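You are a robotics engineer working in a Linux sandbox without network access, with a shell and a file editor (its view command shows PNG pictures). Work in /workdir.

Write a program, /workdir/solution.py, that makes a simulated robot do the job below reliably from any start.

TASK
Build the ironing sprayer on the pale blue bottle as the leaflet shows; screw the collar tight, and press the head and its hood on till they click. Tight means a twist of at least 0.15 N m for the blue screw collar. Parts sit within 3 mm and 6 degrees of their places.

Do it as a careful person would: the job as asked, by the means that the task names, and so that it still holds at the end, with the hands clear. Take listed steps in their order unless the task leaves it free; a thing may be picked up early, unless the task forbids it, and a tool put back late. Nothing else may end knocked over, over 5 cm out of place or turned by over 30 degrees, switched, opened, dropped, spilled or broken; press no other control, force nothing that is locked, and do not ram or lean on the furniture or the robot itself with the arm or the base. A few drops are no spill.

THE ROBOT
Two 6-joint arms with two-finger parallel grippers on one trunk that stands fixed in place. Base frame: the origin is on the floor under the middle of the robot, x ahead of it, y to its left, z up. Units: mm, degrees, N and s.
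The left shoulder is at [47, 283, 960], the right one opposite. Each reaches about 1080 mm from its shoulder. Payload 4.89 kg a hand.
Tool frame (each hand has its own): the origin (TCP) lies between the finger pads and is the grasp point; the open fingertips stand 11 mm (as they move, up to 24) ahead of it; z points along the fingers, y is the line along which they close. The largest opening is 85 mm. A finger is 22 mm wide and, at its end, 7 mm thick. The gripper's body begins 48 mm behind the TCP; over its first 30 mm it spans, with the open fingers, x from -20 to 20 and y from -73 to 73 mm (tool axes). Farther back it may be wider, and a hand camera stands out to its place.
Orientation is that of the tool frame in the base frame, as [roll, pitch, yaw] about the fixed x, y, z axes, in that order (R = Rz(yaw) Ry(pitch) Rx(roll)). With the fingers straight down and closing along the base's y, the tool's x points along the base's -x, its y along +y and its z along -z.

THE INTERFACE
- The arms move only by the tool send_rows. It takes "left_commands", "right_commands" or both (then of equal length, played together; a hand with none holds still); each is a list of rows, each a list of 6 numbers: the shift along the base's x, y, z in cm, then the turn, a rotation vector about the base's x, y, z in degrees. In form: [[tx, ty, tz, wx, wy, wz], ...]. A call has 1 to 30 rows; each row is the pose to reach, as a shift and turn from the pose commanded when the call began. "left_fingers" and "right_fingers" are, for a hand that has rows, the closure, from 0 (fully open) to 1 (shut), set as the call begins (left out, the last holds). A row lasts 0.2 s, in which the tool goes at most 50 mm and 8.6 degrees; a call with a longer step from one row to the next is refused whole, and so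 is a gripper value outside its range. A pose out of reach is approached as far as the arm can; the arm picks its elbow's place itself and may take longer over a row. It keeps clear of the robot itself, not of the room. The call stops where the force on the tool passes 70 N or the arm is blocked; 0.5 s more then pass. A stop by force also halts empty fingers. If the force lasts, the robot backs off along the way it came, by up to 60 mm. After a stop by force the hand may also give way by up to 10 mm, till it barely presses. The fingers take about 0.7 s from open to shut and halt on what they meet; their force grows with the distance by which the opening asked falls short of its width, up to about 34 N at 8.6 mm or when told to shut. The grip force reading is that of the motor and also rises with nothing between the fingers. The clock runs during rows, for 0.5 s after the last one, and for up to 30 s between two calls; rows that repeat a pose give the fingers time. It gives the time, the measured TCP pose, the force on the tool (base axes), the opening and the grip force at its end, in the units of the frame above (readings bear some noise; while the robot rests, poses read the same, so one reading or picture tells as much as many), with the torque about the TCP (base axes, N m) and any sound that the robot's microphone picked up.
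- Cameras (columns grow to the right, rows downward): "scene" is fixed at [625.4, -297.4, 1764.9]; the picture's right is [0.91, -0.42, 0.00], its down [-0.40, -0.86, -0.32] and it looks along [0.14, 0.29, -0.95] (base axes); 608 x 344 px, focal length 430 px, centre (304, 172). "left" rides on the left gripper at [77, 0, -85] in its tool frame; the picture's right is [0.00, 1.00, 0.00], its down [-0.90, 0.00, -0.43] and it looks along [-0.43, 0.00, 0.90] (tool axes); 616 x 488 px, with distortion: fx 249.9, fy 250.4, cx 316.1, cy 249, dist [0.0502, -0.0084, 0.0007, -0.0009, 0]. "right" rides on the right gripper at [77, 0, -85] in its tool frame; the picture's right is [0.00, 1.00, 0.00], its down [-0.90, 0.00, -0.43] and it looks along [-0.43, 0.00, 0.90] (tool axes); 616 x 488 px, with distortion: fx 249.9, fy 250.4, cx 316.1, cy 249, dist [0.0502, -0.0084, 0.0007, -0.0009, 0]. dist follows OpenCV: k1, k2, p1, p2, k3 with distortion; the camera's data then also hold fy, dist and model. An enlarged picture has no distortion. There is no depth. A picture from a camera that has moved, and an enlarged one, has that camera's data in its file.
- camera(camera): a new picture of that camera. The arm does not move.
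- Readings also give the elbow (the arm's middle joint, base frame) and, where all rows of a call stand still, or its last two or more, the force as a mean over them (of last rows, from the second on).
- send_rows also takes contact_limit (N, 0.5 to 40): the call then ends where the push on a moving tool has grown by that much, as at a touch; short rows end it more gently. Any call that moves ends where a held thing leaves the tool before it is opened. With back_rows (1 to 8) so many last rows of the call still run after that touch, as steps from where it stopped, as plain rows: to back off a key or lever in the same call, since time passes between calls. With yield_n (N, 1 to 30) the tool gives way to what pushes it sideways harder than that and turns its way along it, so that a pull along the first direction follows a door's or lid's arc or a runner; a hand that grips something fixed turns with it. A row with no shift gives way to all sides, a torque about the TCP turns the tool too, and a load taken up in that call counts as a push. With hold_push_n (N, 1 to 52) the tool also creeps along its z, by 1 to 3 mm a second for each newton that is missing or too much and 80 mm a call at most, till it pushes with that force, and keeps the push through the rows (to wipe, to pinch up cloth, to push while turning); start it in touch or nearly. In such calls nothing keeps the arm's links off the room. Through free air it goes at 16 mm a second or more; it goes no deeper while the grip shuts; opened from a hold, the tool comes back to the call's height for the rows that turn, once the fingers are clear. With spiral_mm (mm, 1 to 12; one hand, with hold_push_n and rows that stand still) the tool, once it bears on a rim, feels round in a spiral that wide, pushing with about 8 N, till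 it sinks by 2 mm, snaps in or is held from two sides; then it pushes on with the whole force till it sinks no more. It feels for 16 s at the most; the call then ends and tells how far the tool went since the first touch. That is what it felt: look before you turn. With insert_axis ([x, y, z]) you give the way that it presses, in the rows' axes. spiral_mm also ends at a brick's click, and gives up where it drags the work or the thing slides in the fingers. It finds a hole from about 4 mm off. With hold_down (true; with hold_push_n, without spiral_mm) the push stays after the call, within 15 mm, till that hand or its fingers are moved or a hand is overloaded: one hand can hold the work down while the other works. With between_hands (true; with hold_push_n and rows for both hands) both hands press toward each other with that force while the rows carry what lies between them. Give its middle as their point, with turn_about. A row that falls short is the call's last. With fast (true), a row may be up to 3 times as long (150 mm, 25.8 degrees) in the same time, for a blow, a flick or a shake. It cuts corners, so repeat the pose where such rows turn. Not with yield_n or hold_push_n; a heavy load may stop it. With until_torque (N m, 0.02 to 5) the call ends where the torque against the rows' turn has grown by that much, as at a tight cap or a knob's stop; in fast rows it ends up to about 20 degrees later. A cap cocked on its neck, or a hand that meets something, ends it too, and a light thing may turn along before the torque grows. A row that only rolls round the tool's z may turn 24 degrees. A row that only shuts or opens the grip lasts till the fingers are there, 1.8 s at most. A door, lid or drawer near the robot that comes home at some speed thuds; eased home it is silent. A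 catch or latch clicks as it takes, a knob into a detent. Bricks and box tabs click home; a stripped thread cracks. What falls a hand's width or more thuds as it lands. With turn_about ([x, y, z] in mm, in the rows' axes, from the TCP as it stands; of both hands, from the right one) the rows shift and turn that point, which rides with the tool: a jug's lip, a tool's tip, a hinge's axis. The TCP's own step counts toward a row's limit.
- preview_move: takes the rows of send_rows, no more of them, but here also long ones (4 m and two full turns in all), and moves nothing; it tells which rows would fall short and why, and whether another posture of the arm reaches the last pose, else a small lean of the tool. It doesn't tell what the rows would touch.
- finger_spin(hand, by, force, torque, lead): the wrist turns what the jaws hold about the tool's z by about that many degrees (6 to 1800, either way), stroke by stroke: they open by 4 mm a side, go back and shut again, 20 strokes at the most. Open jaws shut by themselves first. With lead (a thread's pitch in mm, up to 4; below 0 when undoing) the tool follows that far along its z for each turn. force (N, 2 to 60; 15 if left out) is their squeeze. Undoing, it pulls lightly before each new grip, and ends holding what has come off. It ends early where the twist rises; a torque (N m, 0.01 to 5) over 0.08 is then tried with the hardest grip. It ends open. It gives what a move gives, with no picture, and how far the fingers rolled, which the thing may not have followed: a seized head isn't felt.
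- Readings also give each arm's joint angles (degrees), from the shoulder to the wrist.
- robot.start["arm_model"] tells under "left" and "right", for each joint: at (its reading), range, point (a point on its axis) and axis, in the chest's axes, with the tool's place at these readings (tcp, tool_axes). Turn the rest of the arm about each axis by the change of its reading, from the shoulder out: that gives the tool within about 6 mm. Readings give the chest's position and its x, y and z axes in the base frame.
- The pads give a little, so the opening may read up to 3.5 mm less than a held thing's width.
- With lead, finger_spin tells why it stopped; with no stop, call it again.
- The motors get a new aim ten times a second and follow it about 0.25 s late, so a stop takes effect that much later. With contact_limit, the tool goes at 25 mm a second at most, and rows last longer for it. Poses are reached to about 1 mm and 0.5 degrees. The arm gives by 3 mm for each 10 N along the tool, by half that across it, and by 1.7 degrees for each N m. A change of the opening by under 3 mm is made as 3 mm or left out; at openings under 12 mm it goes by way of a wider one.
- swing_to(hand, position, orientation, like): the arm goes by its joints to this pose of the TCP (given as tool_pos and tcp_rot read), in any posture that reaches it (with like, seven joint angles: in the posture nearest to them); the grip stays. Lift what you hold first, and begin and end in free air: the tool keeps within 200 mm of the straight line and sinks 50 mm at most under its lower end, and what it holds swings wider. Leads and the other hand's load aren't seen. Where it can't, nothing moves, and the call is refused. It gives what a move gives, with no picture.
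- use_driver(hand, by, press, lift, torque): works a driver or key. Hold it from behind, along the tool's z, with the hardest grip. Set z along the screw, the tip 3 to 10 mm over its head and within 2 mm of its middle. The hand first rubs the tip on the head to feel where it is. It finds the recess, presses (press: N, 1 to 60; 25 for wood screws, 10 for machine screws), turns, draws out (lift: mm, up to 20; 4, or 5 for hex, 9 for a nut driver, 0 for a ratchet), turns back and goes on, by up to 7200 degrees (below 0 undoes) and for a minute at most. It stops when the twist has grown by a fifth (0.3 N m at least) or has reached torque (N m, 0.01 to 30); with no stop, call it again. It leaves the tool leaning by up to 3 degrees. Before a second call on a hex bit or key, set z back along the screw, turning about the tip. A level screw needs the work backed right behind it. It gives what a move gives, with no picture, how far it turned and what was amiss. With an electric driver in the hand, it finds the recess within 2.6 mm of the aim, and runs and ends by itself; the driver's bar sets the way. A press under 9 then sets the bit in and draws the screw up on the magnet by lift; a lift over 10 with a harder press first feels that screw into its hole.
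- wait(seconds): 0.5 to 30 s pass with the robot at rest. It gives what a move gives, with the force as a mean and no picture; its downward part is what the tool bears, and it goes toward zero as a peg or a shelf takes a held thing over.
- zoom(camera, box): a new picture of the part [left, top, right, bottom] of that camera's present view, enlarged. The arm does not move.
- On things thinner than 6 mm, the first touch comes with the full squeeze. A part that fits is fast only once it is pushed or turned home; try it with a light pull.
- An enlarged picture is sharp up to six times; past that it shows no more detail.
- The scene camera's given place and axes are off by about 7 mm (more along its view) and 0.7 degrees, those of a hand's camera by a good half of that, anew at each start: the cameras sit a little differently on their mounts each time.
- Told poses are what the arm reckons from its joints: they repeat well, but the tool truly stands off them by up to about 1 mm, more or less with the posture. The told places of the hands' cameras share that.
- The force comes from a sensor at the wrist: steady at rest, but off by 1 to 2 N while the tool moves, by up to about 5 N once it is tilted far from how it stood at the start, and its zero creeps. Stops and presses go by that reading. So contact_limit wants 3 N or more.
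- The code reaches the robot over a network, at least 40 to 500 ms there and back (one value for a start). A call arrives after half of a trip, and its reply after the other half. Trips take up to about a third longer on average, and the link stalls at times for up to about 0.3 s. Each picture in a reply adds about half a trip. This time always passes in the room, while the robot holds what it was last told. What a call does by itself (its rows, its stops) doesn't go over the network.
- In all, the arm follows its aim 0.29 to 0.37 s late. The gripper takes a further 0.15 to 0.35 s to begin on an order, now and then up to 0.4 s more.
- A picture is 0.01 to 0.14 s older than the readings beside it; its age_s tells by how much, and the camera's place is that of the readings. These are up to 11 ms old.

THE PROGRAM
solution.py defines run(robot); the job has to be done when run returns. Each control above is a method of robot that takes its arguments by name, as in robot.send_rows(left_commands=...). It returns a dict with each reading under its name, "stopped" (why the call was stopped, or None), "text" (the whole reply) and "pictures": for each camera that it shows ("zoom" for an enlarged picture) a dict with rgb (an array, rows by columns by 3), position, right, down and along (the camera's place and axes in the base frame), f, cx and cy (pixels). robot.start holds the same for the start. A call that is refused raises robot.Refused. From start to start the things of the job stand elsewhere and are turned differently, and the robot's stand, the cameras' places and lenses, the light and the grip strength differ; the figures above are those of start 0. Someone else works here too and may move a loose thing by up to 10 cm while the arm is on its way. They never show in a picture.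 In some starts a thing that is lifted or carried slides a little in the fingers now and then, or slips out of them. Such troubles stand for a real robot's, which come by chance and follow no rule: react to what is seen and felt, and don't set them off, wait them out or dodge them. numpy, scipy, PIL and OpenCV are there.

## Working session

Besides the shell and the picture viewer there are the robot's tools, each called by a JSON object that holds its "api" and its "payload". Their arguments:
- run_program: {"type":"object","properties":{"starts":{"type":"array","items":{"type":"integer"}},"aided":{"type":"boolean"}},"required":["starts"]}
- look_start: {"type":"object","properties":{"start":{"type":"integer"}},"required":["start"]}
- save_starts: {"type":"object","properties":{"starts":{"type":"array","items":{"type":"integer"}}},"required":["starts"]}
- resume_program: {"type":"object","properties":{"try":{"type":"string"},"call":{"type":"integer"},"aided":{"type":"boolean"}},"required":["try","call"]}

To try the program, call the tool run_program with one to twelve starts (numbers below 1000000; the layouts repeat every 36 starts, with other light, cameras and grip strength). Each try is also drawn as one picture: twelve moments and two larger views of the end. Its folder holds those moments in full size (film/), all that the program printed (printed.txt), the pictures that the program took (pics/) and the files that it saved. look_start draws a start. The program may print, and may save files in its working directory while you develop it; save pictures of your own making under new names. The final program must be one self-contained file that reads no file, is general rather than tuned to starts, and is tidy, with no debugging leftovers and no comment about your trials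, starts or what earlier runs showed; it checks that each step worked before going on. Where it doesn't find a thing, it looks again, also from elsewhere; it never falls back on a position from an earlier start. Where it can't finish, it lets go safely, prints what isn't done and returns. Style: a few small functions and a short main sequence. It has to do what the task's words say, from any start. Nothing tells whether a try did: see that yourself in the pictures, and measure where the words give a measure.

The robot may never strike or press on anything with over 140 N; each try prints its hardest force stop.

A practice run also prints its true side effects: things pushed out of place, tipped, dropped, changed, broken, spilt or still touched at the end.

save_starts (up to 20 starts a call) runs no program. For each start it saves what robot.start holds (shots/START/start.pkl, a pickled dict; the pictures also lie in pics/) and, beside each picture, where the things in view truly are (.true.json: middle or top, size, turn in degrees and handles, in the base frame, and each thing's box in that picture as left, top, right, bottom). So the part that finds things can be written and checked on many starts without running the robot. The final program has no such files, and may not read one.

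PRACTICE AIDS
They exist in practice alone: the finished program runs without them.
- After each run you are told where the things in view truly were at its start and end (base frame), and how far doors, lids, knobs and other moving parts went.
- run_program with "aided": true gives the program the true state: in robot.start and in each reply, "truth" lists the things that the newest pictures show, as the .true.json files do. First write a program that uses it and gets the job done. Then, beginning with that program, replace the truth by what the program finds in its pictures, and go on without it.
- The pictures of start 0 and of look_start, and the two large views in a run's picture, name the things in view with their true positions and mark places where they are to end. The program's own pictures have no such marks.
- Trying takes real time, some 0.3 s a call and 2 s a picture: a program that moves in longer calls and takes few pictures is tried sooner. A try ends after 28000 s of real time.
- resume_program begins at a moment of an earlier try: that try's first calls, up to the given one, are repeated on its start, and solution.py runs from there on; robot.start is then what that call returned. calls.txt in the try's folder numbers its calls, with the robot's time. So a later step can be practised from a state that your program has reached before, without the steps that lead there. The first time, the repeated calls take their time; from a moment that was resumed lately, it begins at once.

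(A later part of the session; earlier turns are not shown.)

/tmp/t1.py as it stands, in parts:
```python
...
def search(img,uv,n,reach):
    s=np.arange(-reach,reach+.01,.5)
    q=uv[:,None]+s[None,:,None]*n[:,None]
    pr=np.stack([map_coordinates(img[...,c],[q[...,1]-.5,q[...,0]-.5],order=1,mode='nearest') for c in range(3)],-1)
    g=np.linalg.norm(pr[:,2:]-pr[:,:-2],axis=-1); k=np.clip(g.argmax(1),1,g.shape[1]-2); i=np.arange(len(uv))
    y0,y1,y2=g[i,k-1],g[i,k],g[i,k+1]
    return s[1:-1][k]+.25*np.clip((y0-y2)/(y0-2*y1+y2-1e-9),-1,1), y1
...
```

```bash
cd /workdir && cut -c1-170 runs/036_start8/log.txt | head -30; sed -n 20,45p runs/036_start8/trace.txt | cut -c1-170; echo; cut -c1-170 runs/036_start12/log.txt | head -40
```

```text
  cal left [935.08  50.1  887.31] [ 2.35 -4.14  1.2 ] [-0.1  -0.38  0.29]
  cal right [934.93  49.81 886.79] [ 2.93 -0.8   5.9 ] [-0.18  0.31  0.21]
  survey 1 left c35 seal:1.18x1 barrel:0.81x1[-196, 106] dip tube:1.06x1 ball:1.03x1 spring:0.92x1[-52, -26] piston:0.92x1[-69, 76]
  survey 2 right c38 spring:0.91x1[-52, -27] bush:1.38x1 collar:0.90x1[-88, -195] head:1.28x1 trigger:1.19x1 nozzle:1.47x1 hood:0.94x7[-39, -347]
== lower_in seal c38 58s
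  survey 3 left c41 seal:1.25x1 barrel:0.80x1[-196, 106] dip tube:1.07x1 ball:1.03x1 spring:0.92x1[-52, -25] piston:0.92x1[-69, 75]
  take seal left [0] w=27.8 yaw=-174 lean=35 room=8
  f001_SEAL take c45: [814.99 160.15 770.81] d=[-0.13  0.01  0.  ] up=[0. 0.] yaw=6.0 s=1.00
  f002_grp find_axis c59: [934.97  50.31 887.31] d=[-0.11  0.21  0.  ] up=[0. 0.] yaw=-0.0 s=0.92
  f003_grp measure_held c61: d=[-0.03 -0.4   2.52] r=[-0.07 -0.95 -0.02] s=0.87
  [62 send_rows t=122.1] stopped in row 3 (left hand): the held thing left the tool; the commanded pose is now the measured one
!! lower_in c62: stopped in row 3 (left hand): the held thing left the tool; the commanded pose is now the measured one
== stand_back c62 104s
== lower_in seal c69 114s
  survey 4 left c71 barrel:0.82x1[-197, 106] dip tube:1.09x1 ball:1.01x1 spring:0.93x1[-52, -25] piston:0.93x1[-70, 75]
  survey 5 right c74 spring:0.92x1[-52, -28] bush:1.36x1 collar:0.90x1[-88, -195] head:1.28x1 trigger:1.21x1 nozzle:1.47x1 hood:0.94x7[-39, -348]
  survey 6 left c77 barrel:0.82x1[-196, 106] dip tube:1.09x1 ball:1.03x1 spring:0.94x1[-52, -26] piston:0.94x1[-70, 76]
  survey 7 right c80 spring:0.90x1[-52, -27] bush:1.38x1 collar:0.91x1[-88, -195] head:1.29x1 trigger:1.25x1 nozzle:1.47x1 hood:0.94x6[-39, -347]
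  survey 8 left c83 dip tube:1.01x1 ball:1.07x1 spring:0.88x1[-51, -26] piston:0.92x1[-69, 75]
  survey 9 right c86 spring:0.90x1[-51, -27] bush:1.43x1 collar:0.73x1[-88, -193] head:1.28x1 trigger:1.31x1 nozzle:1.44x1 hood:0.94x25[-39, -348]
  survey 10 left c89 barrel:0.92x1[-198, 106] dip tube:0.89x1 ball:1.08x2 spring:0.92x2[-52, -25] piston:0.92x1[-70, 76]
  survey 11 right c92 spring:0.91x1[-52, -28] bush:1.38x1 collar:0.91x1[-89, -195] head:1.28x1 trigger:0.99x1 nozzle:1.44x1 hood:0.91x7[-38, -347]
!! lower_in c92: the seal was not found
== stand_back c92 158s
== lower_in seal c98 165s
  survey 12 left c100 barrel:0.82x1[-196, 106] dip tube:1.09x1 ball:0.98x1 spring:0.92x1[-52, -25] piston:0.93x1[-70, 76]
  survey 13 right c103 spring:0.91x1[-52, -28] bush:1.38x1 collar:0.91x1[-88, -195] head:1.28x1 trigger:1.20x1 nozzle:1.41x1 hood:0.94x6[-39, -348]
  survey 14 left c106 barrel:0.82x1[-196, 106] dip tube:1.07x1 ball:1.05x1 spring:0.92x1[-52, -25] piston:0.88x1[-69, 76]
  survey 15 right c109 spring:0.92x1[-52, -28] bush:1.36x1 collar:0.91x1[-88, -195] head:1.28x1 trigger:1.23x1 nozzle:1.43x1 hood:0.95x6[-39, -348]
  survey 16 left c112 dip tube:1.03x1 ball:0.95x1 spring:0.90x1[-51, -26] piston:0.95x1[-70, 75]
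34 move<travel left n=14 [818.2, 235.4, 1070.7] [-179.9, 10.2, 179.7] F=[0.0, -0.2, 0.7] T=[-0.01, 0.02, 0.01] w=85.2 g=0.2
36 move<travel left n=14 [460.5, 349.5, 1109.8] [-179.7, 14.7, 140.2] F=[0.8, -0.5, 0.8] T=[0.08, 0.14, 0.0] w=85.2 g=0.0
37 move<travel right n=15 [812.2, -139.8, 1072.0] [179.6, 10.1, -179.8] F=[-0.1, 0.1, -0.3] T=[-0.02, -0.03, 0.01] w=85.2 g=0.0
39 move<travel right n=15 [459.8, -350.5, 1109.3] [-179.7, 14.9, -140.1] F=[0.8, -0.3, -0.4] T=[0.06, 0.09, 0.05] w=85.2 g=0.1
40 move<travel left n=14 [818.5, 234.9, 1070.8] [179.9, 10.1, 180.0] F=[-0.2, 0.1, 0.0] T=[-0.03, -0.01, 0.0] w=85.2 g=0.0
42 open_to<take left n=2 [818.4, 235.0, 1071.0] [179.9, 10.1, 180.0] F=[-0.4, -0.1, 0.2] T=[-0.01, -0.04, 0.01] w=49.2 g=0.1
43 move<travel left n=22 [809.9, 169.0, 1008.7] [-179.8, -29.4, 27.7] F=[1.6, -0.4, 1.5] T=[-0.04, 0.3, 0.11] w=49.2 g=0.1
44 move<travel left n=9 [808.5, 159.6, 841.4] [-179.7, -34.9, 5.9] F=[1.0, -1.1, 2.0] T=[0.06, 0.29, 0.12] w=49.2 g=0.0
46 open_to<take left n=2 [808.6, 159.6, 841.3] [-179.7, -34.9, 5.9] F=[1.7, -1.3, 1.9] T=[0.08, 0.36, 0.15] w=36.3 g=0.1
47 move<settle left n=2 [808.5, 159.5, 829.5] [-179.7, -34.9, 5.9] F=[1.0, -0.5, 1.6] T=[-0.01, 0.26, 0.07] w=36.3 g=0.1
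48 move<glide left n=12 [808.1, 159.5, 799.3] [-179.7, -34.9, 5.9] F=[1.6, -0.6, 1.5] T=[0.0, 0.32, 0.09] w=36.3 g=0.2
49 move<settle left n=2 [808.1, 159.5, 799.5] [-179.7, -34.9, 5.9] F=[1.8, -0.6, 1.5] T=[0.01, 0.34, 0.09] w=36.3 g=0.1
50 settle<take left n=2 [809.0, 159.7, 799.4] [179.7, -35.1, 6.0] F=[2.0, -0.6, 2.4] T=[-0.01, 0.44, 0.06] w=36.3 g=0.1
51 settle<take left n=2 [808.9, 159.3, 799.2] [179.7, -35.1, 6.0] F=[1.8, -0.4, 2.6] T=[-0.02, 0.44, 0.05] w=36.3 g=0.0
52 open_to<take left n=2 [808.7, 159.3, 799.4] [179.7, -35.1, 6.0] F=[0.8, -0.6, 1.9] T=[0.0, 0.35, 0.05] w=27.6 g=9.3
53 move<take left n=5 [808.7, 159.2, 844.5] [179.7, -35.1, 6.0] F=[1.6, -0.7, 1.1] T=[0.03, 0.28, 0.07] w=27.3 g=8.5
54 move<travel left n=22 [736.9, 156.7, 1010.1] [179.9, -35.2, 132.1] F=[1.0, 0.9, -0.9] T=[-0.02, 0.14, 0.11] w=27.3 g=8.4
55 move<travel left n=22 [885.3, 80.9, 1009.7] [-179.7, -35.0, -64.9] F=[-0.3, -0.5, 1.1] T=[0.09, 0.04, 0.02] w=26.7 g=7.8
56 move<travel left n=9 [895.7, 71.3, 925.4] [180.0, -34.9, -28.0] F=[1.3, -1.3, 2.0] T=[0.16, 0.31, 0.05] w=26.7 g=7.9
57 open_to<watch right n=2 [460.0, -350.4, 1109.2] [-179.7, 14.9, -140.1] F=[0.9, 0.1, -0.1] T=[0.0, 0.1, 0.04] w=85.2 g=0.1
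58 move<travel right n=17 [878.4, -94.5, 1012.5] [179.9, 42.3, -112.8] F=[2.2, -1.3, 0.2] T=[0.13, 0.24, 0.32] w=85.2 g=0.0
62 move<line_up left n=3 [927.0, 54.5, 927.7] [-179.8, -35.9, -28.2] F=[-0.1, -0.8, 2.0] T=[0.09, 0.15, 0.06] w=24.0 g=0.2
63 open_to<release left n=2 [926.9, 54.6, 927.6] [-179.8, -36.0, -28.2] F=[0.2, -0.4, 1.6] T=[0.03, 0.17, 0.01] w=34.8 g=0.1
64 move<release left n=4 [926.9, 54.6, 958.1] [-179.8, -36.0, -28.2] F=[1.0, -1.0, 1.6] T=[0.11, 0.25, 0.01] w=34.8 g=0.1
65 open_to<release right n=2 [878.4, -94.9, 1012.6] [179.9, 42.3, -112.8] F=[2.5, -1.2, 0.2] T=[0.13, 0.26, 0.34] w=85.2 g=0.0
66 move<release right n=4 [878.3, -94.9, 1042.6] [179.9, 42.3, -112.8] F=[2.7, -1.0, -0.2] T=[0.11, 0.27, 0.32] w=85.2 g=0.0

  cal left [884.82 149.69 886.73] [-1.49  2.03 -0.31] [-0.24  0.09 -0.16]
  cal right [884.8  150.13 887.23] [ 1.76 -3.43 -4.19] [ 0.09 -0.68 -0.06]
  survey 1 left c35 seal:1.14x1 barrel:0.94x1[-156, 49] dip tube:1.07x1 ball:0.97x1 spring:0.94x1[-55, 61] piston:0.83x1[-99, -38]
  survey 2 right c38 spring:0.92x1[-55, 61] piston:0.95x1[-99, -37] bush:1.36x1 collar:0.92x1[-138, -160] head:1.28x1 trigger:1.22x1 nozzle:1.38x1 hood:0.87x8[-49, -342]
== lower_in seal c38 65s
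  survey 3 left c41 seal:1.20x1 barrel:0.94x1[-156, 49] dip tube:1.05x1 ball:0.98x1 spring:0.92x1[-55, 61] piston:0.83x1[-98, -38]
  take seal left [0] w=27.8 yaw=138 lean=35 room=8
  f001_SEAL take c45: [764.93 259.66 770.23] d=[-0.06 -0.22  0.  ] up=[0. 0.] yaw=-42.1 s=1.00
  f002_grp find_axis c59: [885.1  149.7  886.73] d=[0.28 0.02 0.  ] up=[0. 0.] yaw=-0.1 s=0.94
  f003_grp measure_held c61: d=[ 0.51  0.12 -0.03] r=[-0.04 -0.17 -0.09] s=0.95
  f004_SEAL round_part_seated c70: [884.4  149.7  880.81] d=[-0.42  0.01  0.08] up=[ 0.17 -0.5 ] yaw=-0.1 s=0.96
== lower_in barrel c70 119s
  survey 4 left c74 dip tube:1.04x1 ball:0.92x1 spring:0.96x2[-55, 61] piston:0.84x1[-99, -38]
  survey 5 right c77 spring:0.92x1[-55, 60] piston:0.94x1[-99, -37] bush:1.37x1 collar:0.92x1[-138, -160] head:1.31x5 trigger:1.23x1 nozzle:1.38x1 hood:0.88x8[-49, -342]
  survey 6 left c80 dip tube:1.00x1 ball:0.83x2 spring:0.94x2[-55, 61] piston:0.82x1[-99, -38]
  survey 7 right c83 barrel:0.82x4[-165, -22] spring:0.92x1[-55, 61] piston:0.94x1[-99, -37] bush:1.36x1 collar:0.92x1[-138, -160] head:1.30x3 trigger:1.24x1 nozzle:1.38x
  inspect barrel n=4 [722.82 128.11 771.01] up=[-0.99 -0.    0.1 ] yaw=-103 s=0.43
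   T white pump barrel [714.0, 104.0, 773.0] -7.0 84 [754.0, 793.0]
  survey 8 left c90 dip tube:0.88x1 ball:0.85x2 piston:0.79x1[-99, -38]
  survey 9 right c93 barrel:0.81x4[-165, -22] spring:0.96x1[-55, 61] piston:0.92x1[-99, -37] bush:1.40x1 collar:0.91x1[-139, -161] head:1.30x2 trigger:1.21x1 nozzle:1.38x
  inspect barrel n=4 [722.5  128.1  771.04] up=[-0.99 -0.    0.11] yaw=-103 s=0.45
   T white pump barrel [714.0, 104.0, 773.0] -7.0 84 [754.0, 793.0]
  survey 10 left c100 dip tube:0.79x1 ball:0.96x2 spring:0.95x2[-55, 60] piston:0.81x1[-100, -35]
  survey 11 right c103 barrel:0.81x4[-164, -22] spring:0.93x1[-55, 60] piston:0.93x1[-99, -37] bush:1.34x1 collar:0.91x1[-138, -160] head:1.28x3 trigger:1.03x1 nozzle:1.4
  inspect barrel n=4 [722.68 128.29 770.87] up=[-0.99 -0.    0.1 ] yaw=-103 s=0.42
   T white pump barrel [714.0, 104.0, 773.0] -7.0 84 [754.0, 793.0]
!! lower_in c107: the barrel was not found
== stand_back c107 193s
== lower_in barrel c113 201s
  survey 12 right c115 barrel:0.81x4[-164, -22] spring:0.89x1[-55, 60] piston:0.93x1[-99, -37] bush:1.38x1 collar:0.92x1[-138, -160] head:1.32x3 trigger:1.26x1 nozzle:1.4
  inspect barrel n=4 [722.4  128.36 770.91] up=[-0.99 -0.    0.1 ] yaw=-103 s=0.41
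   T white pump barrel [714.0, 104.0, 773.0] -7.0 84 [754.0, 793.0]
  survey 13 left c122 dip tube:1.04x1 ball:0.93x2 spring:0.95x2[-55, 61] piston:0.83x1[-99, -38]
  survey 14 right c125 barrel:0.81x4[-164, -22] spring:0.91x1[-55, 60] piston:0.94x1[-99, -37] bush:1.39x1 collar:0.92x1[-138, -160] head:1.28x3 trigger:1.24x1 nozzle:1.4
  inspect barrel n=4 [722.55 127.92 770.95] up=[-0.99 -0.    0.11] yaw=-104 s=0.41
   T white pump barrel [714.0, 104.0, 773.0] -7.0 84 [754.0, 793.0]
  survey 15 left c132 dip tube:1.04x1 ball:0.90x2 spring:0.92x2[-55, 61] piston:0.82x1[-99, -38]
  survey 16 right c135 barrel:0.82x4[-165, -22] spring:0.94x1[-55, 61] piston:0.94x1[-99, -37] bush:1.39x1 collar:0.91x1[-139, -161] head:1.29x2 trigger:1.20x1 nozzle:1.3
  inspect barrel n=4 [722.69 128.15 770.85] up=[-0.99 -0.    0.1 ] yaw=-104 s=0.42
   T white pump barrel [714.0, 104.0, 773.0] -7.0 84 [754.0, 793.0]
```

View /workdir/runs/036_start12/film.png

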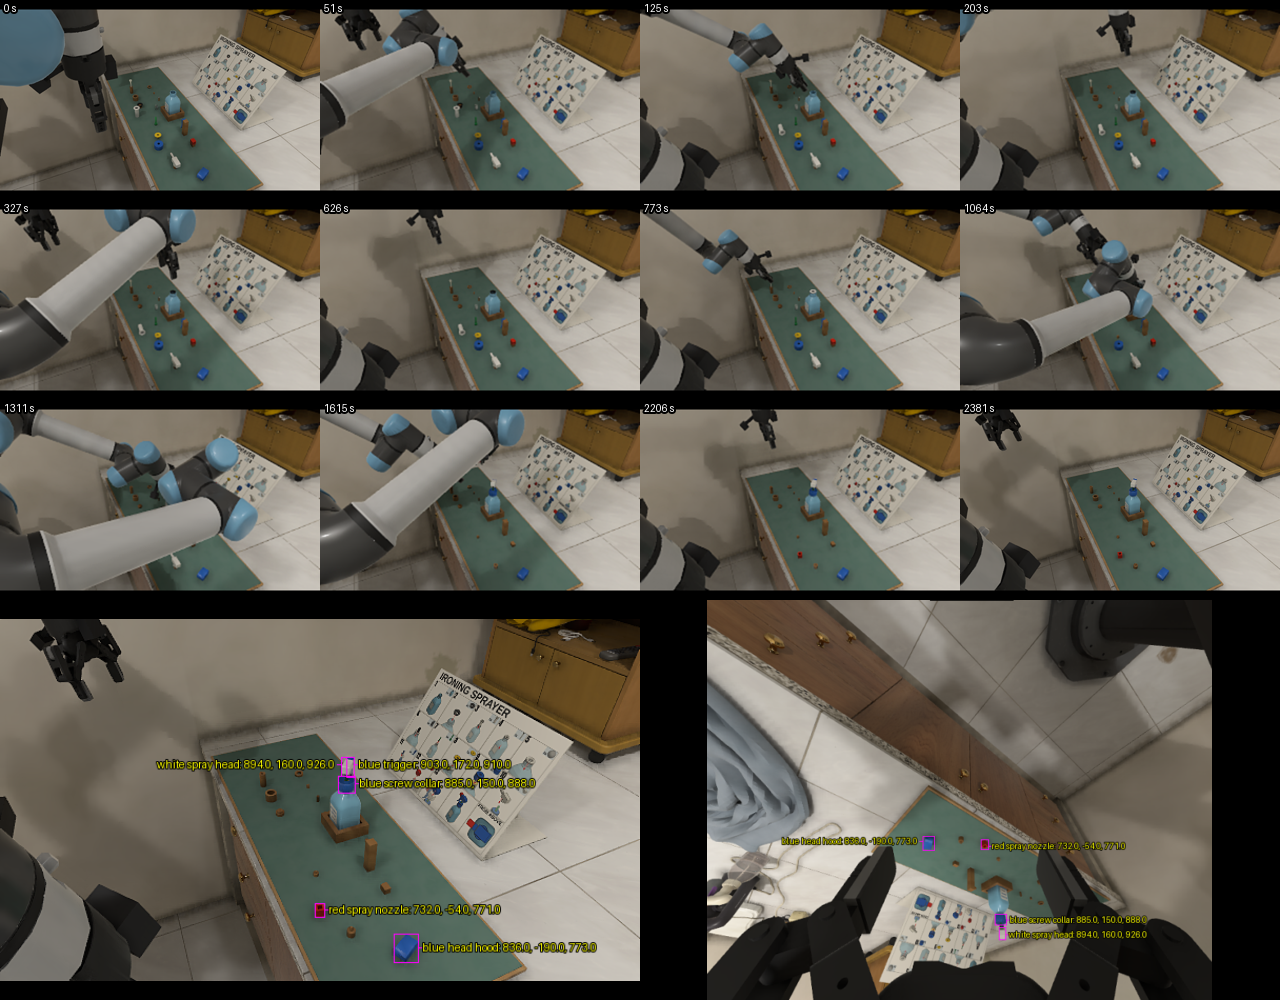

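```bash
cd /workdir && awk '$1>=40 && $1<=73' runs/036_start12/trace.txt | cut -c1-150; ls runs/036_start12/film runs/036_start12/pics | head -60 | tr '\n' ' '; grep -v 'survey\|   T \|measure_held\|find_axis' runs/036_start12/log.txt | cut -c1-170 | sed -n '14,100p'
```

```text
40 move<travel left n=12 [763.0, 336.5, 1065.8] [-180.0, 10.1, -179.8] F=[0.7, -0.1, -0.3] T=[-0.02, 0.08, 0.03] w=85.1 g=0.1
42 open_to<take left n=2 [762.9, 336.5, 1065.8] [-180.0, 10.1, -179.8] F=[0.7, -0.1, -0.6] T=[-0.02, 0.08, 0.02] w=49.3 g=0.0
43 move<travel left n=22 [760.0, 263.6, 968.1] [-179.8, -35.0, -42.1] F=[2.1, -1.8, 0.9] T=[0.19, 0.29, 0.03] w=49.3 g=0.1
44 move<travel left n=5 [760.4, 264.0, 840.4] [-179.8, -35.0, -42.1] F=[2.4, -1.8, 1.0] T=[0.2, 0.33, 0.01] w=49.3 g=0.0
46 open_to<take left n=2 [760.4, 264.0, 840.6] [-179.8, -35.0, -42.1] F=[2.3, -1.8, 0.9] T=[0.19, 0.3, 0.02] w=36.4 g=0.1
47 move<settle left n=2 [760.4, 263.7, 828.6] [-179.8, -35.0, -42.1] F=[2.6, -2.1, 0.8] T=[0.24, 0.34, 0.02] w=36.4 g=0.0
48 settle<take left n=2 [760.4, 263.7, 828.8] [-179.8, -35.0, -42.1] F=[2.6, -2.1, 0.9] T=[0.25, 0.35, 0.02] w=36.4 g=0.1
49 settle<take left n=2 [759.4, 264.5, 828.7] [179.6, -35.1, -41.8] F=[2.5, -1.9, 0.4] T=[0.2, 0.3, 0.01] w=36.4 g=0.0
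50 move<glide left n=12 [760.6, 263.8, 798.2] [179.6, -35.1, -41.8] F=[2.4, -1.7, 1.0] T=[0.17, 0.31, 0.01] w=36.4 g=0.1
51 move<settle left n=2 [760.6, 263.7, 798.2] [-179.8, -35.0, -42.1] F=[2.2, -1.8, 0.8] T=[0.19, 0.28, 0.03] w=36.4 g=0.0
52 settle<take left n=2 [759.9, 264.2, 799.1] [-179.8, -35.0, -42.1] F=[2.2, -1.7, 0.3] T=[0.16, 0.25, 0.01] w=36.4 g=0.1
53 settle<take left n=2 [759.7, 264.1, 798.1] [179.6, -35.1, -41.8] F=[2.3, -1.6, 0.5] T=[0.14, 0.27, 0.0] w=36.4 g=0.2
54 open_to<take left n=2 [759.7, 264.1, 798.1] [179.6, -35.1, -41.8] F=[2.2, -1.6, 0.6] T=[0.15, 0.27, 0.01] w=27.2 g=7.9
55 move<take left n=5 [759.4, 264.0, 843.5] [179.6, -35.1, -41.8] F=[2.5, -1.7, 0.0] T=[0.13, 0.27, -0.03] w=27.2 g=8.3
56 move<travel left n=13 [844.5, 167.0, 924.8] [179.9, -34.9, -23.1] F=[1.8, -1.7, 0.3] T=[0.14, 0.22, 0.12] w=27.2 g=7.4
57 open_to<watch right n=2 [460.1, -349.4, 1110.5] [179.9, 15.2, -140.2] F=[0.1, 0.3, -0.3] T=[0.01, -0.05, -0.01] w=85.1 g=0.0
58 move<travel right n=18 [838.4, 13.9, 1012.5] [179.9, 41.8, -108.3] F=[-0.7, 0.3, -0.2] T=[0.07, -0.1, -0.07] w=85.1 g=0.1
62 move<line_up left n=3 [879.3, 152.5, 924.3] [179.9, -34.8, -23.1] F=[1.7, -1.8, -0.1] T=[0.13, 0.18, 0.12] w=27.2 g=8.5
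63 move<settle left n=2 [879.2, 152.3, 918.7] [179.9, -34.9, -23.1] F=[1.7, -2.1, 0.4] T=[0.17, 0.2, 0.14] w=27.2 g=8.4
64 settle<line_up left n=2 [879.2, 152.3, 918.7] [-179.6, -35.3, -23.8] F=[1.9, -1.8, 0.2] T=[0.14, 0.2, 0.13] w=27.2 g=8.5
65 settle<line_up left n=2 [879.2, 152.3, 918.6] [-179.6, -35.2, -23.8] F=[1.9, -2.0, 0.1] T=[0.16, 0.21, 0.14] w=27.2 g=8.5
66 move<glide left n=3 [878.1, 152.5, 913.5] [-179.6, -35.2, -23.8] F=[1.8, -1.9, 0.2] T=[0.17, 0.2, 0.13] w=27.2 g=8.0
67 open_to<release left n=2 [878.2, 152.5, 913.6] [-179.6, -35.2, -23.3] F=[1.8, -2.0, 0.1] T=[0.17, 0.19, 0.14] w=37.5 g=0.1
68 move<release left n=5 [878.1, 152.4, 958.6] [-179.6, -35.2, -23.3] F=[2.0, -2.1, -1.1] T=[0.15, 0.12, 0.11] w=37.5 g=0.1
71 move<travel right n=18 [459.8, -349.5, 1110.5] [179.8, 15.0, -140.2] F=[0.1, 0.1, -0.8] T=[0.05, -0.04, 0.01] w=85.1 g=0.1
72 move<travel left n=22 [774.4, 320.0, 1061.7] [179.9, 6.0, -165.6] F=[0.8, -0.2, -0.6] T=[0.02, 0.09, 0.02] w=37.5 g=0.0
73 move<travel left n=4 [764.1, 336.8, 1065.4] [179.5, 10.0, 180.0] F=[0.7, -0.7, -0.5] T=[0.08, 0.07, 0.03] w=37.5 g=0.1
runs/036_start12/film: 00_0s.png 01_51s.png 02_125s.png 03_203s.png 04_327s.png 05_626s.png 06_773s.png 07_1064s.png 08_1311s.png 09_1615s.png 10_2206s.png 11_2381s.png  runs/036_start12/pics: 000_left.json 000_left.png 000_right.json 000_right.png 000_scene.json 000_scene.png 002_zoom.json 002_zoom.png 005_zoom.json 005_zoom.png 009_zoom.json 009_zoom.png 011_zoom.json 011_zoom.png 014_zoom.json 014_zoom.png 016_zoom.json 016_zoom.png 019_zoom.json 019_zoom.png 021_zoom.json 021_zoom.png 028_zoom.json 028_zoom.png 030_zoom.json 030_zoom.png 033_zoom.json 033_zoom.png 035_zoom.json 035_zoom.png 038_zoom.json 038_zoom.png 040_zoom.json 040_zoom.png 047_zoom.json 047_zoom.png 051_zoom.json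 051_zoom.png 055_zoom.json 055_zoom.png 061_zoom.json 061_zoom.png 079_zoom.json 079_zoom.png 080_zoom.json   inspect barrel n=4 [722.4  128.36 770.91] up=[-0.99 -0.    0.1 ] yaw=-103 s=0.41
  inspect barrel n=4 [722.55 127.92 770.95] up=[-0.99 -0.    0.11] yaw=-104 s=0.41
  inspect barrel n=4 [722.69 128.15 770.85] up=[-0.99 -0.    0.1 ] yaw=-104 s=0.42
  inspect barrel n=4 [710.75 129.78 770.93] up=[-0.99 -0.    0.11] yaw=-90 s=0.39
!! lower_in c152: the barrel was not found
== stand_back c152 293s
== lower_in barrel c158 301s
  inspect barrel n=4 [722.55 127.98 771.06] up=[-0.99 -0.    0.1 ] yaw=-103 s=0.41
  inspect barrel n=4 [722.57 128.2  770.96] up=[-0.99 -0.    0.1 ] yaw=-103 s=0.42
  inspect barrel n=4 [722.43 128.24 771.03] up=[-0.99 -0.    0.11] yaw=-103 s=0.44
  inspect barrel n=4 [722.52 128.18 770.91] up=[-0.99 -0.    0.1 ] yaw=-103 s=0.40
!! lower_in c197: the barrel was not found
== stand_back c197 386s
== lower_in barrel c203 393s
  inspect barrel n=4 [722.9  128.36 771.11] up=[-0.99 -0.    0.11] yaw=-103 s=0.44
  inspect barrel n=4 [722.36 128.27 770.78] up=[-1.   -0.    0.09] yaw=-103 s=0.41
  inspect barrel n=4 [722.91 128.15 771.01] up=[-0.99 -0.    0.1 ] yaw=-104 s=0.40
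  inspect barrel n=4 [722.57 128.25 771.03] up=[-0.99 -0.    0.11] yaw=-103 s=0.42
!! lower_in c242: the barrel was not found
== stand_back c242 474s
== lower_in barrel c248 483s
  inspect barrel n=4 [722.07 128.25 770.95] up=[-0.99 -0.    0.11] yaw=-103 s=0.43
  inspect barrel n=4 [722.65 128.19 771.14] up=[-0.99 -0.    0.11] yaw=-103 s=0.45
  take barrel right [3] w=27.8 yaw=77 lean=39 room=8
  f022_BARREL take c267: [720.3  128.65 771.1 ] d=[-2.35  0.46 -0.04] up=[-11.23 -55.93] yaw=-101.6 s=0.74
  f025_BARREL round_part_seated c293: [884.57 149.52 840.52] d=[-0.24 -0.17 -0.22] up=[0.12 0.2 ] yaw=-0.1 s=0.86
== lower_in dip tube c293 598s
  take dip tube left [0] w=13.1 yaw=174 lean=35 room=8
  f026_TUBE take c301: [765.16 389.51 762.23] d=[-0.04 -0.37  0.  ] up=[0. 0.] yaw=-6.1 s=0.97
  f029_BARREL round_part_seated c324: [884.24 150.15 840.73] d=[-0.58  0.46  0.  ] up=[0. 0.] yaw=-0.1 s=0.90
== lower_in ball c324 688s
  take ball left [0] w=8.6 yaw=162 lean=35 room=8
  f030_BALL take c332: [870.15 270.84 777.93] d=[0.14 1.13 0.  ] up=[0. 0.] yaw=-18.1 s=0.56
  f033_BARREL round_part_seated c356: [884.64 149.96 840.73] d=[-0.17  0.27  0.  ] up=[0. 0.] yaw=-0.1 s=0.90
== lower_in spring c356 757s
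  take spring left [0] w=12.6 yaw=138 lean=35 room=8
  f034_SPRING take c364: [831.03 211.94 762.23] d=[1.18 1.57 0.  ] up=[0. 0.] yaw=-42.1 s=0.94
  f037_BARREL round_part_seated c388: [884.81 150.25 840.73] d=[-0.01  0.56  0.  ] up=[0. 0.] yaw=-0.1 s=0.94
== lower_in piston c388 834s
  take piston right [0] w=7.2 yaw=-138 lean=35 room=8
  f038_PISTON take c396: [787.04 113.56 762.23] d=[1.24 0.8  0.  ] up=[0. 0.] yaw=41.9 s=0.74
  f041_PISTON round_part_seated c419: [885.39 149.86 876.31] d=[ 0.57  0.17 -0.93] up=[ 0.49 -0.22] yaw=-0.1 s=0.75
== lower_in bush c419 911s
  take bush right [0] w=27.8 yaw=-144 lean=35 room=8
  f042_BUSH take c427: [764.86  39.54 770.23] d=[ 0.22 -0.34  0.  ] up=[0. 0.] yaw=35.9 s=0.93
  f045_BUSH round_part_seated c452: [885.4  149.85 887.39] d=[ 0.59  0.16 -0.35] up=[-0.39  0.05] yaw=-0.1 s=0.88
== lower_in collar c452 990s
  take collar right [0] w=35.8 yaw=-144 lean=35 room=8
  f046_COLLAR take c460: [746.98  -9.48 762.23] d=[0.44 0.34 0.  ] up=[0. 0.] yaw=35.9 s=0.88
  f049_COLLAR round_part_seated c482: [885.26 149.61 885.15] d=[ 0.45 -0.08 -1.59] up=[-0.04  0.28] yaw=-0.1 s=0.87
== screw_collar collar c482 1080s
  f050_COLLAR collar_height c488: [885.66 149.66 885.95] d=[ 0.84 -0.03 -0.79] up=[-0.38 -0.22] yaw=-0.1 s=0.78
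  f051_COLLAR collar_height c505: [885.24 149.97 883.46] d=[ 0.42  0.28 -0.23] up=[-0.21 -0.19] yaw=-0.1 s=0.83
  f052_COLLAR collar_height c522: [885.21 150.08 881.02] d=[ 0.39  0.4  -0.19] up=[-0.06 -0.23] yaw=-0.1 s=0.81
  f053_COLLAR collar_height c540: [885.12 150.02 878.8 ] d=[0.3  0.33 0.03] up=[-0.24 -0.28] yaw=-0.1 s=0.81
  f054_COLLAR collar_height c557: [884.94 150.07 876.78] d=[ 0.12  0.38 -0.46] up=[-0.13 -0.38] yaw=-0.1 s=0.80
  [563 send_rows t=1317.2] stopped in row 4 (left hand): the torque grew by the amount asked; the commanded pose is now the measured one
  f055_COLLAR collar_height c564: [884.73 149.67 877.11] d=[-0.09 -0.02 -0.12] up=[-0.02 -0.16] yaw=-0.1 s=1.00
  [570 send_rows t=1328.3] stopped in row 6 (left hand): the torque grew by the amount asked; the commanded pose is now the measured one
  [571 send_rows t=1330.0] stopped in row 4 (left hand): contact
  f056_COLLAR collar_height c575: [884.96 150.49 876.28] d=[ 0.15  0.81 -0.83] up=[-0.52 -0.45] yaw=-0.1 s=0.82
== press_head head c575 1534s
  take head right [0] w=18.0 yaw=-90 lean=45 room=8
  f057_HEAD take c581: [ 765.24 -120.54  776.23] d=[ 0.85 -1.42  0.  ] up=[0. 0.] yaw=90.1 s=0.99
  heading 50.0
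  [602 send_rows t=1393.7] heard: snap | stopped in row 20 (right hand): contact
== slide_on trigger c605 1639s
  heading 50.0
  HEAD c612 [1.2  0.   0.14] nod=0.6 roll=-2.4 yaw=50.2 slack {} [0.9, 0.9, 0.9]
  take trigger right [0] w=16.0 yaw=-90 lean=45 room=8
  f061_grp take c618: [874.95  26.06 825.73] d=[ 0.33 -0.15  0.  ] up=[0. 0.] yaw=90.0 s=0.74
  HEAD c634 [0.21 0.39 0.32] nod=0.8 roll=-1.8 yaw=50.2 slack {} [0.93, 0.93, 0.94]
  offset [-65.2    0.14  61.14]
  lean -0.52
  HEAD c640 [0.39 0.02 0.38] nod=0.8 roll=-2.1 yaw=50.0 slack {} [0.93, 0.93, 0.93]
  offset [31.4  -0.05 -0.2 ]
  lean -1.19
  HEAD c649 [-0.44 -1.31  0.46] nod=0.6 roll=-2.0 yaw=49.4 slack {} [0.95, 0.95, 0.95]
  offset [22.48  0.12 -0.58]
  lean -0.54
  HEAD c655 [-0.42 -1.18  0.9 ] nod=-0.3 roll=-2.6 yaw=48.8 slack {} [0.94, 0.94, 0.94]
  offset [10.11  0.14  0.14]
  lean -1.7
  HEAD c662 [-0.64 -1.43  0.66] nod=-0.9 roll=-2.8 yaw=49.6 slack {} [0.93, 0.92, 0.91]
  offset [0.12 0.22 0.02]
== slide_on nozzle c666 1847s
  heading 50.0
```

```bash
cd /workdir && sed -n '/== slide_on nozzle/,$p' runs/036_start12/log.txt | cut -c1-190 | head -22; ls runs/036_start12 | grep '^f0[67].*jpg' | tr '\n' ' '; cat dev/v1.py dev/mont.py; grep -A1 -n 'barrel' runs/036_start12/pics/0{47,51,55,61}_zoom.json | head -5; python dev/mont.py pics/m0.png 1 1 0 runs/036_start12/f005_inspect.jpg runs/036_start12/f022_BARREL.jpg
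```

```text
== slide_on nozzle c666 1847s
  heading 50.0
  HEAD c673 [0.82 0.37 0.87] nod=4.2 roll=-1.1 yaw=50.4 slack {'trigger': 0.1} [0.49, 0.48, 0.81, 0.95, 0.7, 0.81]
   T blue trigger [902.0, 170.0, 910.0] -130.0 4 [882.0, 938.0]
   T red spray nozzle [875.0, -55.0, 784.0] -90.0 0 [776.0, 792.0]
   T white spray head [893.0, 160.0, 926.0] -130.0 4 [910.0, 942.0]
   T blue head hood [836.0, -190.0, 773.0] -154.0 0 [762.0, 785.0]
   T pale blue sprayer bottle [885.0, 150.0, 824.0] -91.0 0 [762.0, 887.0]
  survey 47 right c676 nozzle:1.43x1 hood:0.89x8[-49, -342]
  take nozzle right [0] w=16.0 yaw=-90 lean=45 room=8
  f073_NOZZLE take c679: [875.28 -64.58 784.23] d=[0.8  0.12 0.  ] up=[0. 0.] yaw=90.0 s=1.00
  HEAD c693 [0.7  0.33 0.72] nod=4.1 roll=-1.6 yaw=50.2 slack {'trigger': 0.0} [0.78, 0.88, 0.86, 0.79]
  f075_grp measure_held c695: d=[-0.96  0.    0.26] r=[ 0.01  0.2  -0.04] s=0.83
  offset [-66.18  -0.51  34.68]
  lean -2.52
!! measure_head c699: the trigger is not seen in its place
!! offset_on_head c699: the trigger is not seen in its place
!! slide_on c700: the trigger is not seen in its place
== stand_back c700 1992s
== slide_on trigger c705 2027s
  heading 50.0
  HEAD c710 [1.02 0.21 0.85] nod=13.5 roll=-1.8 yaw=51.9 slack {} [0.3, 0.27, 0.28, 0.29, 0.23, 0.31, 0.24, 0.27, 0.22, 0.29, 0.3, 0.17, 0.29, 0.26, 0.29, 0.24, 0.18, 0.27, 0.24, 0.25, 0.27,
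f060_grp.jpg f061_grp.jpg f062_grp.jpg f063_grp.jpg f064_grp.jpg f065_grp.jpg f066_grp.jpg f067_grp.jpg f068_grp.jpg f069_grp.jpg f070_grp.jpg f071_grp.jpg f072_grp.jpg f073_NOZZLE.jpg f074_grp.jpg f075_grp.jpg f076_grp.jpg f077_grp.jpg f078_grp.jpg f079_grp.jpg import sys; sys.path.insert(0,'dev'); sys.path.insert(0,'.')
from main import *
import main, pickle, glob, time
from PIL import Image
np.set_printoptions(precision=2,suppress=True,linewidth=170)
class Fake: start=pickle.load(open('shots/0/start.pkl','rb'))
def loadfit(f):
    vs,place,out,by=pickle.load(open(f,'rb'))
    views=[View(dict(rgb=cv2.imdecode(d['rgb'],1),f=d['f'],cx=d['c'][0]+.5,cy=d['c'][1]+.5),d['tool'],d['camera'],[(finger_shape(w),t) for w,t,_ in d['hands']]) for d in vs]
    return views,place,out,by,vs[0]['hands']
def overlay(shape,view,place,screens=()):
    im=np.ascontiguousarray((255*(view.rgb/255.)**.8).astype('u1'))
    _,px,_=view.outline(shape,place,screens)
    for p in px: cv2.circle(im,(int(round(p[0]*8)),int(round(p[1]*8))),8,(255,0,255),-1,cv2.LINE_AA,3)
    return im
def bench_from(statefile):
    st=eval(open(statefile).read()); b=Bench(Fake); by={p.name:p for p in PARTS}
    b.board=np.array(st['board']); b.places={by[n]:np.array(q) for n,q in st['places'].items()}
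    return b
import sys
from PIL import Image
def mont(files,out,cols,scale=1.0,rot=0):
    ims=[Image.open(f).convert('RGB').rotate(rot) for f in files]
    ims=[i.resize((int(i.width*scale),int(i.height*scale)),Image.LANCZOS) for i in ims]
    w=max(i.width for i in ims);h=max(i.height for i in ims)
    W=Image.new('RGB',(w*cols,h*((len(ims)+cols-1)//cols)))
    for k,i in enumerate(ims): W.paste(i,(w*(k%cols),h*(k//cols)))
    W.save(out)
if __name__=='__main__':
    mont(sys.argv[5:],sys.argv[1],int(sys.argv[2]),float(sys.argv[3]),int(sys.argv[4]))
```

View /workdir/pics/m0.png

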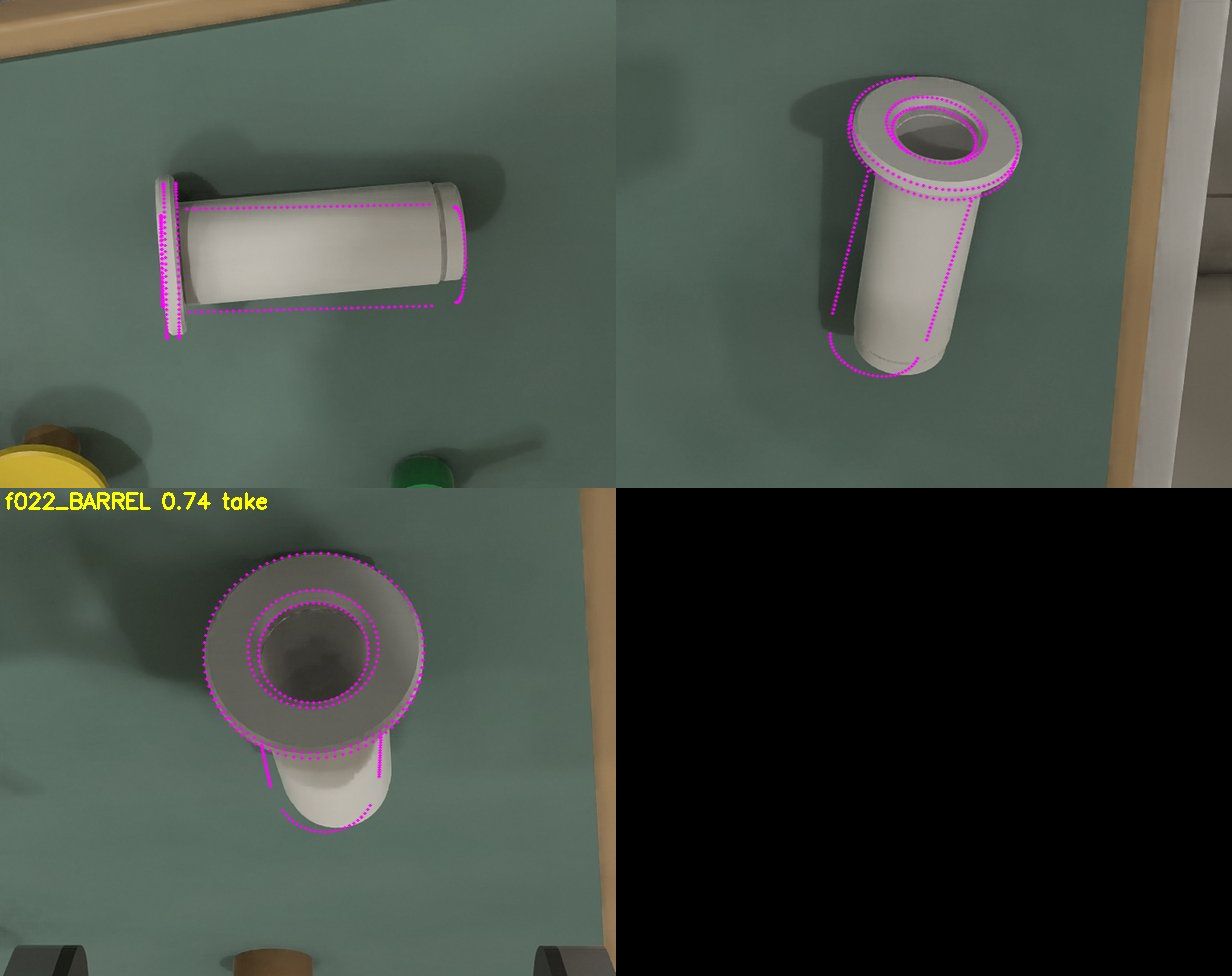

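```bash
cd /workdir && awk '$1>=688 && $1<=701' runs/036_start12/trace.txt | cut -c1-150; sed -n '/== slide_on nozzle/,/== press_hood/p' runs/036_start33/log.txt | grep -v '   T \|survey' | cut -c1-130 | head -48; for d in runs/029_* runs/03[016]_*; do echo "-- $d"; grep -h '!!.*\(take\|lower_in\|pick\|press\|slide\)' $d/log.txt | grep -v 'not found' | cut -c1-130 | head -5; grep -h 'measure_held' $d/log.txt | python -c "
import sys,re
for l in sys.stdin:
    m=re.search(r'd=\[(.*?)\]',l)
    if m and max(abs(float(x)) for x in m.group(1).split())>1.3: print(l[:110].rstrip())"; done
```

```text
688 move<take right n=5 [875.2, -59.5, 850.9] [179.9, -45.0, 89.7] F=[-0.5, 1.2, -1.5] T=[0.1, -0.05, -0.08] w=16.0 g=22.9
689 move<travel right n=13 [865.3, 128.5, 990.1] [178.6, -40.5, 51.6] F=[0.0, 0.8, -0.6] T=[0.05, -0.07, -0.01] w=16.0 g=23.0
690 open_to<watch left n=2 [460.7, 350.1, 1110.3] [-179.8, 15.0, 140.2] F=[1.7, -1.2, 0.8] T=[0.17, 0.25, -0.03] w=85.1 g=0.1
691 move<travel left n=13 [780.5, 258.0, 1006.9] [179.9, 42.1, 134.2] F=[2.9, -3.0, 1.3] T=[0.36, 0.37, 0.0] w=85.1 g=0.0
696 move<bring_to_head right n=9 [911.3, 188.7, 950.1] [178.0, -40.6, 51.6] F=[-0.1, 2.8, 1.9] T=[-0.02, -0.24, -0.13] w=16.0 g=22.6
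700 move<glide right n=3 [909.4, 191.7, 949.3] [178.0, -40.5, 51.6] F=[-0.3, 1.5, 1.3] T=[-0.1, -0.09, -0.08] w=16.0 g=23.0
701 open_to<release left n=2 [780.4, 258.0, 1006.9] [179.9, 42.1, 134.3] F=[2.8, -2.9, 1.2] T=[0.34, 0.37, 0.0] w=85.1 g=0.1
== slide_on nozzle c459 1175s
  heading 89.0
  HEAD c466 [-0.22  1.76  1.  ] nod=4.4 roll=0.2 yaw=88.5 slack {'trigger': -0.1} [0.53, 0.47, 0.74, 0.93, 0.87, 0.89]
  take nozzle right [0] w=16.0 yaw=-90 lean=45 room=8
  f057_NOZZLE take c472: [ 775.03 -164.23  784.1 ] d=[-0.71  0.19  0.  ] up=[0. 0.] yaw=90.0 s=1.00
  HEAD c485 [-0.4   1.15  0.36] nod=4.4 roll=0.1 yaw=88.4 slack {'trigger': -0.2} [0.89, 0.92, 0.89, 0.89]
  f059_grp measure_held c487: d=[-0.53 -0.01  0.33] r=[-0.1   0.25 -0.02] s=0.97
  offset [-64.79   0.08  34.65]
  lean -0.28
  HEAD c491 [-0.2   1.4   0.42] nod=4.5 roll=-0.1 yaw=88.2 slack {'trigger': -0.4} [0.82, 0.88, 0.77, 0.76]
  f061_grp measure_held c493: d=[ 0.01 -0.03 -0.04] r=[-0.04 -0.06  0.11] s=0.83
  offset [20.9  -0.06 -0.17]
  lean -0.18
  HEAD c500 [-0.01  1.49  0.28] nod=4.0 roll=0.4 yaw=89.2 slack {'trigger': -0.3} [0.77, 0.9, 0.83, 0.81]
  f063_grp measure_held c502: d=[-0.   -0.01 -0.01] r=[-0.02 -0.07  0.08] s=0.93
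  offset [10.42  0.08  0.59]
  lean -0.64
  HEAD c506 [-2.16  0.88  0.98] nod=4.0 roll=0.5 yaw=89.0 slack {'trigger': -0.4} [0.85, 0.88, 0.88, 0.83]
  f065_grp measure_held c508: d=[-0.11 -0.02  0.14] r=[-0.01  0.17 -0.  ] s=0.97
  offset [-0.34 -2.44 -0.59]
!! slide_on c509: the nozzle does not go onto the nose
== stand_back c509 1308s
== slide_on nozzle c514 1330s
  heading 89.0
  HEAD c519 [-0.15  2.03  0.53] nod=4.5 roll=0.7 yaw=88.7 slack {'trigger': -0.3} [0.88, 0.84, 0.85, 0.89]
== handle_head c519 1348s
  HEAD c537 [0.3  2.17 0.77] nod=3.6 roll=0.3 yaw=88.9 slack {'trigger': 0.4} [0.55, 0.57, 0.76, 0.9, 0.83, 0.83]
  HEAD c543 [-0.22  1.97  0.63] nod=3.6 roll=0.2 yaw=88.9 slack {'trigger': 0.2} [0.83, 0.89, 0.87, 0.89]
  f069_grp measure_held c545: d=[-0.08 -0.32 -0.01] r=[-0.09 -0.06 -0.04] s=0.95
  offset [-63.9    0.    35.59]
  lean 0.1
  HEAD c549 [0.01 2.19 0.47] nod=3.6 roll=0.4 yaw=88.9 slack {'trigger': -0.1} [0.8, 0.79, 0.79, 0.77]
  f071_grp measure_held c551: d=[ 0.23 -0.06 -0.23] r=[ 0.05 -0.21 -0.  ] s=0.85
  offset [20.85  0.63  0.41]
  lean 0.06
  HEAD c556 [0.33 1.72 0.54] nod=3.5 roll=0.1 yaw=89.2 slack {'trigger': 0.2} [0.77, 0.8, 0.86, 0.81]
  f073_grp measure_held c558: d=[ 0.09 -0.02 -0.11] r=[ 0.   -0.05  0.03] s=0.94
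  offset [11.11  0.02  0.56]
  lean 0.0
  HEAD c562 [-0.25  1.16  0.64] nod=3.4 roll=-0.5 yaw=90.4 slack {'trigger': 0.1} [0.81, 0.83, 0.9, 0.87]
  f075_grp measure_held c564: d=[-0.19  0.02  0.22] r=[-0.    0.23 -0.02] s=0.97
  offset [ 0.2  -1.29  0.27]
== press_hood hood c566 1504s
-- runs/029_start0
!! lower_in c86: stopped in row 5 (left hand): the held thing left the tool; the commanded pose is now the measured one
!! lower_in c97: the barrel is not where it was seen
!! lower_in c294: stopped in row 5 (right hand): the held thing left the tool; the commanded pose is now the measured one
!! slide_on c504: the head is not seen
!! slide_on c513: there is no room to set the nozzle down
  f009_BARREL measure_held c123: [803.48  20.29 899.52] d=[ 1.37 -0.22  0.42] up=[-1.62 -0.8 ] yaw=-33.6 s=0.7
  f051_TRIGGER measure_held c457: [832.65 -45.8  989.89] d=[-1.91 -0.21  0.17] up=[ 0.44 -0.38] yaw=88.4 s=0.4
  f053_TRIGGER measure_held c462: [838.65  48.98 927.7 ] d=[ 2.91 -0.63 -0.98] up=[ 4.7 -0.1] yaw=88.4 s=0.75
  f058_NOZZLE measure_held c491: [833.6  -36.34 990.67] d=[-1.51  0.21 -0.69] up=[ 1.95 -0.25] yaw=88.7 s=0.43
  f060_NOZZLE measure_held c496: [839.58  45.94 926.23] d=[ 5.17 -0.18 -0.68] up=[3.65 2.45] yaw=89.0 s=0.75
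  f074_NOZZLE measure_held c543: [838.15 -39.33 990.84] d=[ 2.06 -2.8  -1.13] up=[2.74 1.95] yaw=89.1 s=0.44
  f076_NOZZLE measure_held c548: [830.17  46.79 928.46] d=[-4.6  -0.22  2.2 ] up=[0.6  4.97] yaw=87.3 s=0.39
-- runs/029_start8
  f034_COLLAR measure_held c271: [905.73  30.19 933.37] d=[ 1.88  0.54 -0.64] up=[1.04 0.38] yaw=33.6 s=0.91
-- runs/030_start8
-- runs/031_start0
-- runs/031_start29
!! lower_in c174: the fingers met something beside the spring
!! lower_in c188: the fingers met something beside the spring
!! slide_on c516: something fell
!! slide_on c580: the head is not seen
!! slide_on c619: the head is not seen
  f007_grp measure_held c89: d=[ 2.07  0.02 -1.81] r=[-0.44  0.59 -0.31] s=0.70
-- runs/036_start0
  f058_grp measure_held c498: d=[-0.28 -0.28  1.37] r=[ 0.03  0.22 -0.1 ] s=0.84
-- runs/036_start12
!! slide_on c700: the trigger is not seen in its place
  f032_grp measure_held c348: d=[-1.15  0.25  1.47] r=[-0. -0. -0.] s=0.96
  f040_grp measure_held c410: d=[-1.82 -0.03  1.54] r=[-0.14  0.51 -0.09] s=0.74
  f059_grp measure_held c597: d=[-1.46  0.13  0.23] r=[-0.28 -0.62  0.11] s=0.90
-- runs/036_start33
!! slide_on c509: the nozzle does not go onto the nose
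-- runs/036_start8
!! lower_in c62: stopped in row 3 (left hand): the held thing left the tool; the commanded pose is now the measured one
  f003_grp measure_held c61: d=[-0.03 -0.4   2.52] r=[-0.07 -0.95 -0.02] s=0.87grep: runs/031_start0/log.txt: No such file or directory
grep: runs/031_start0/log.txt: No such file or directory
```

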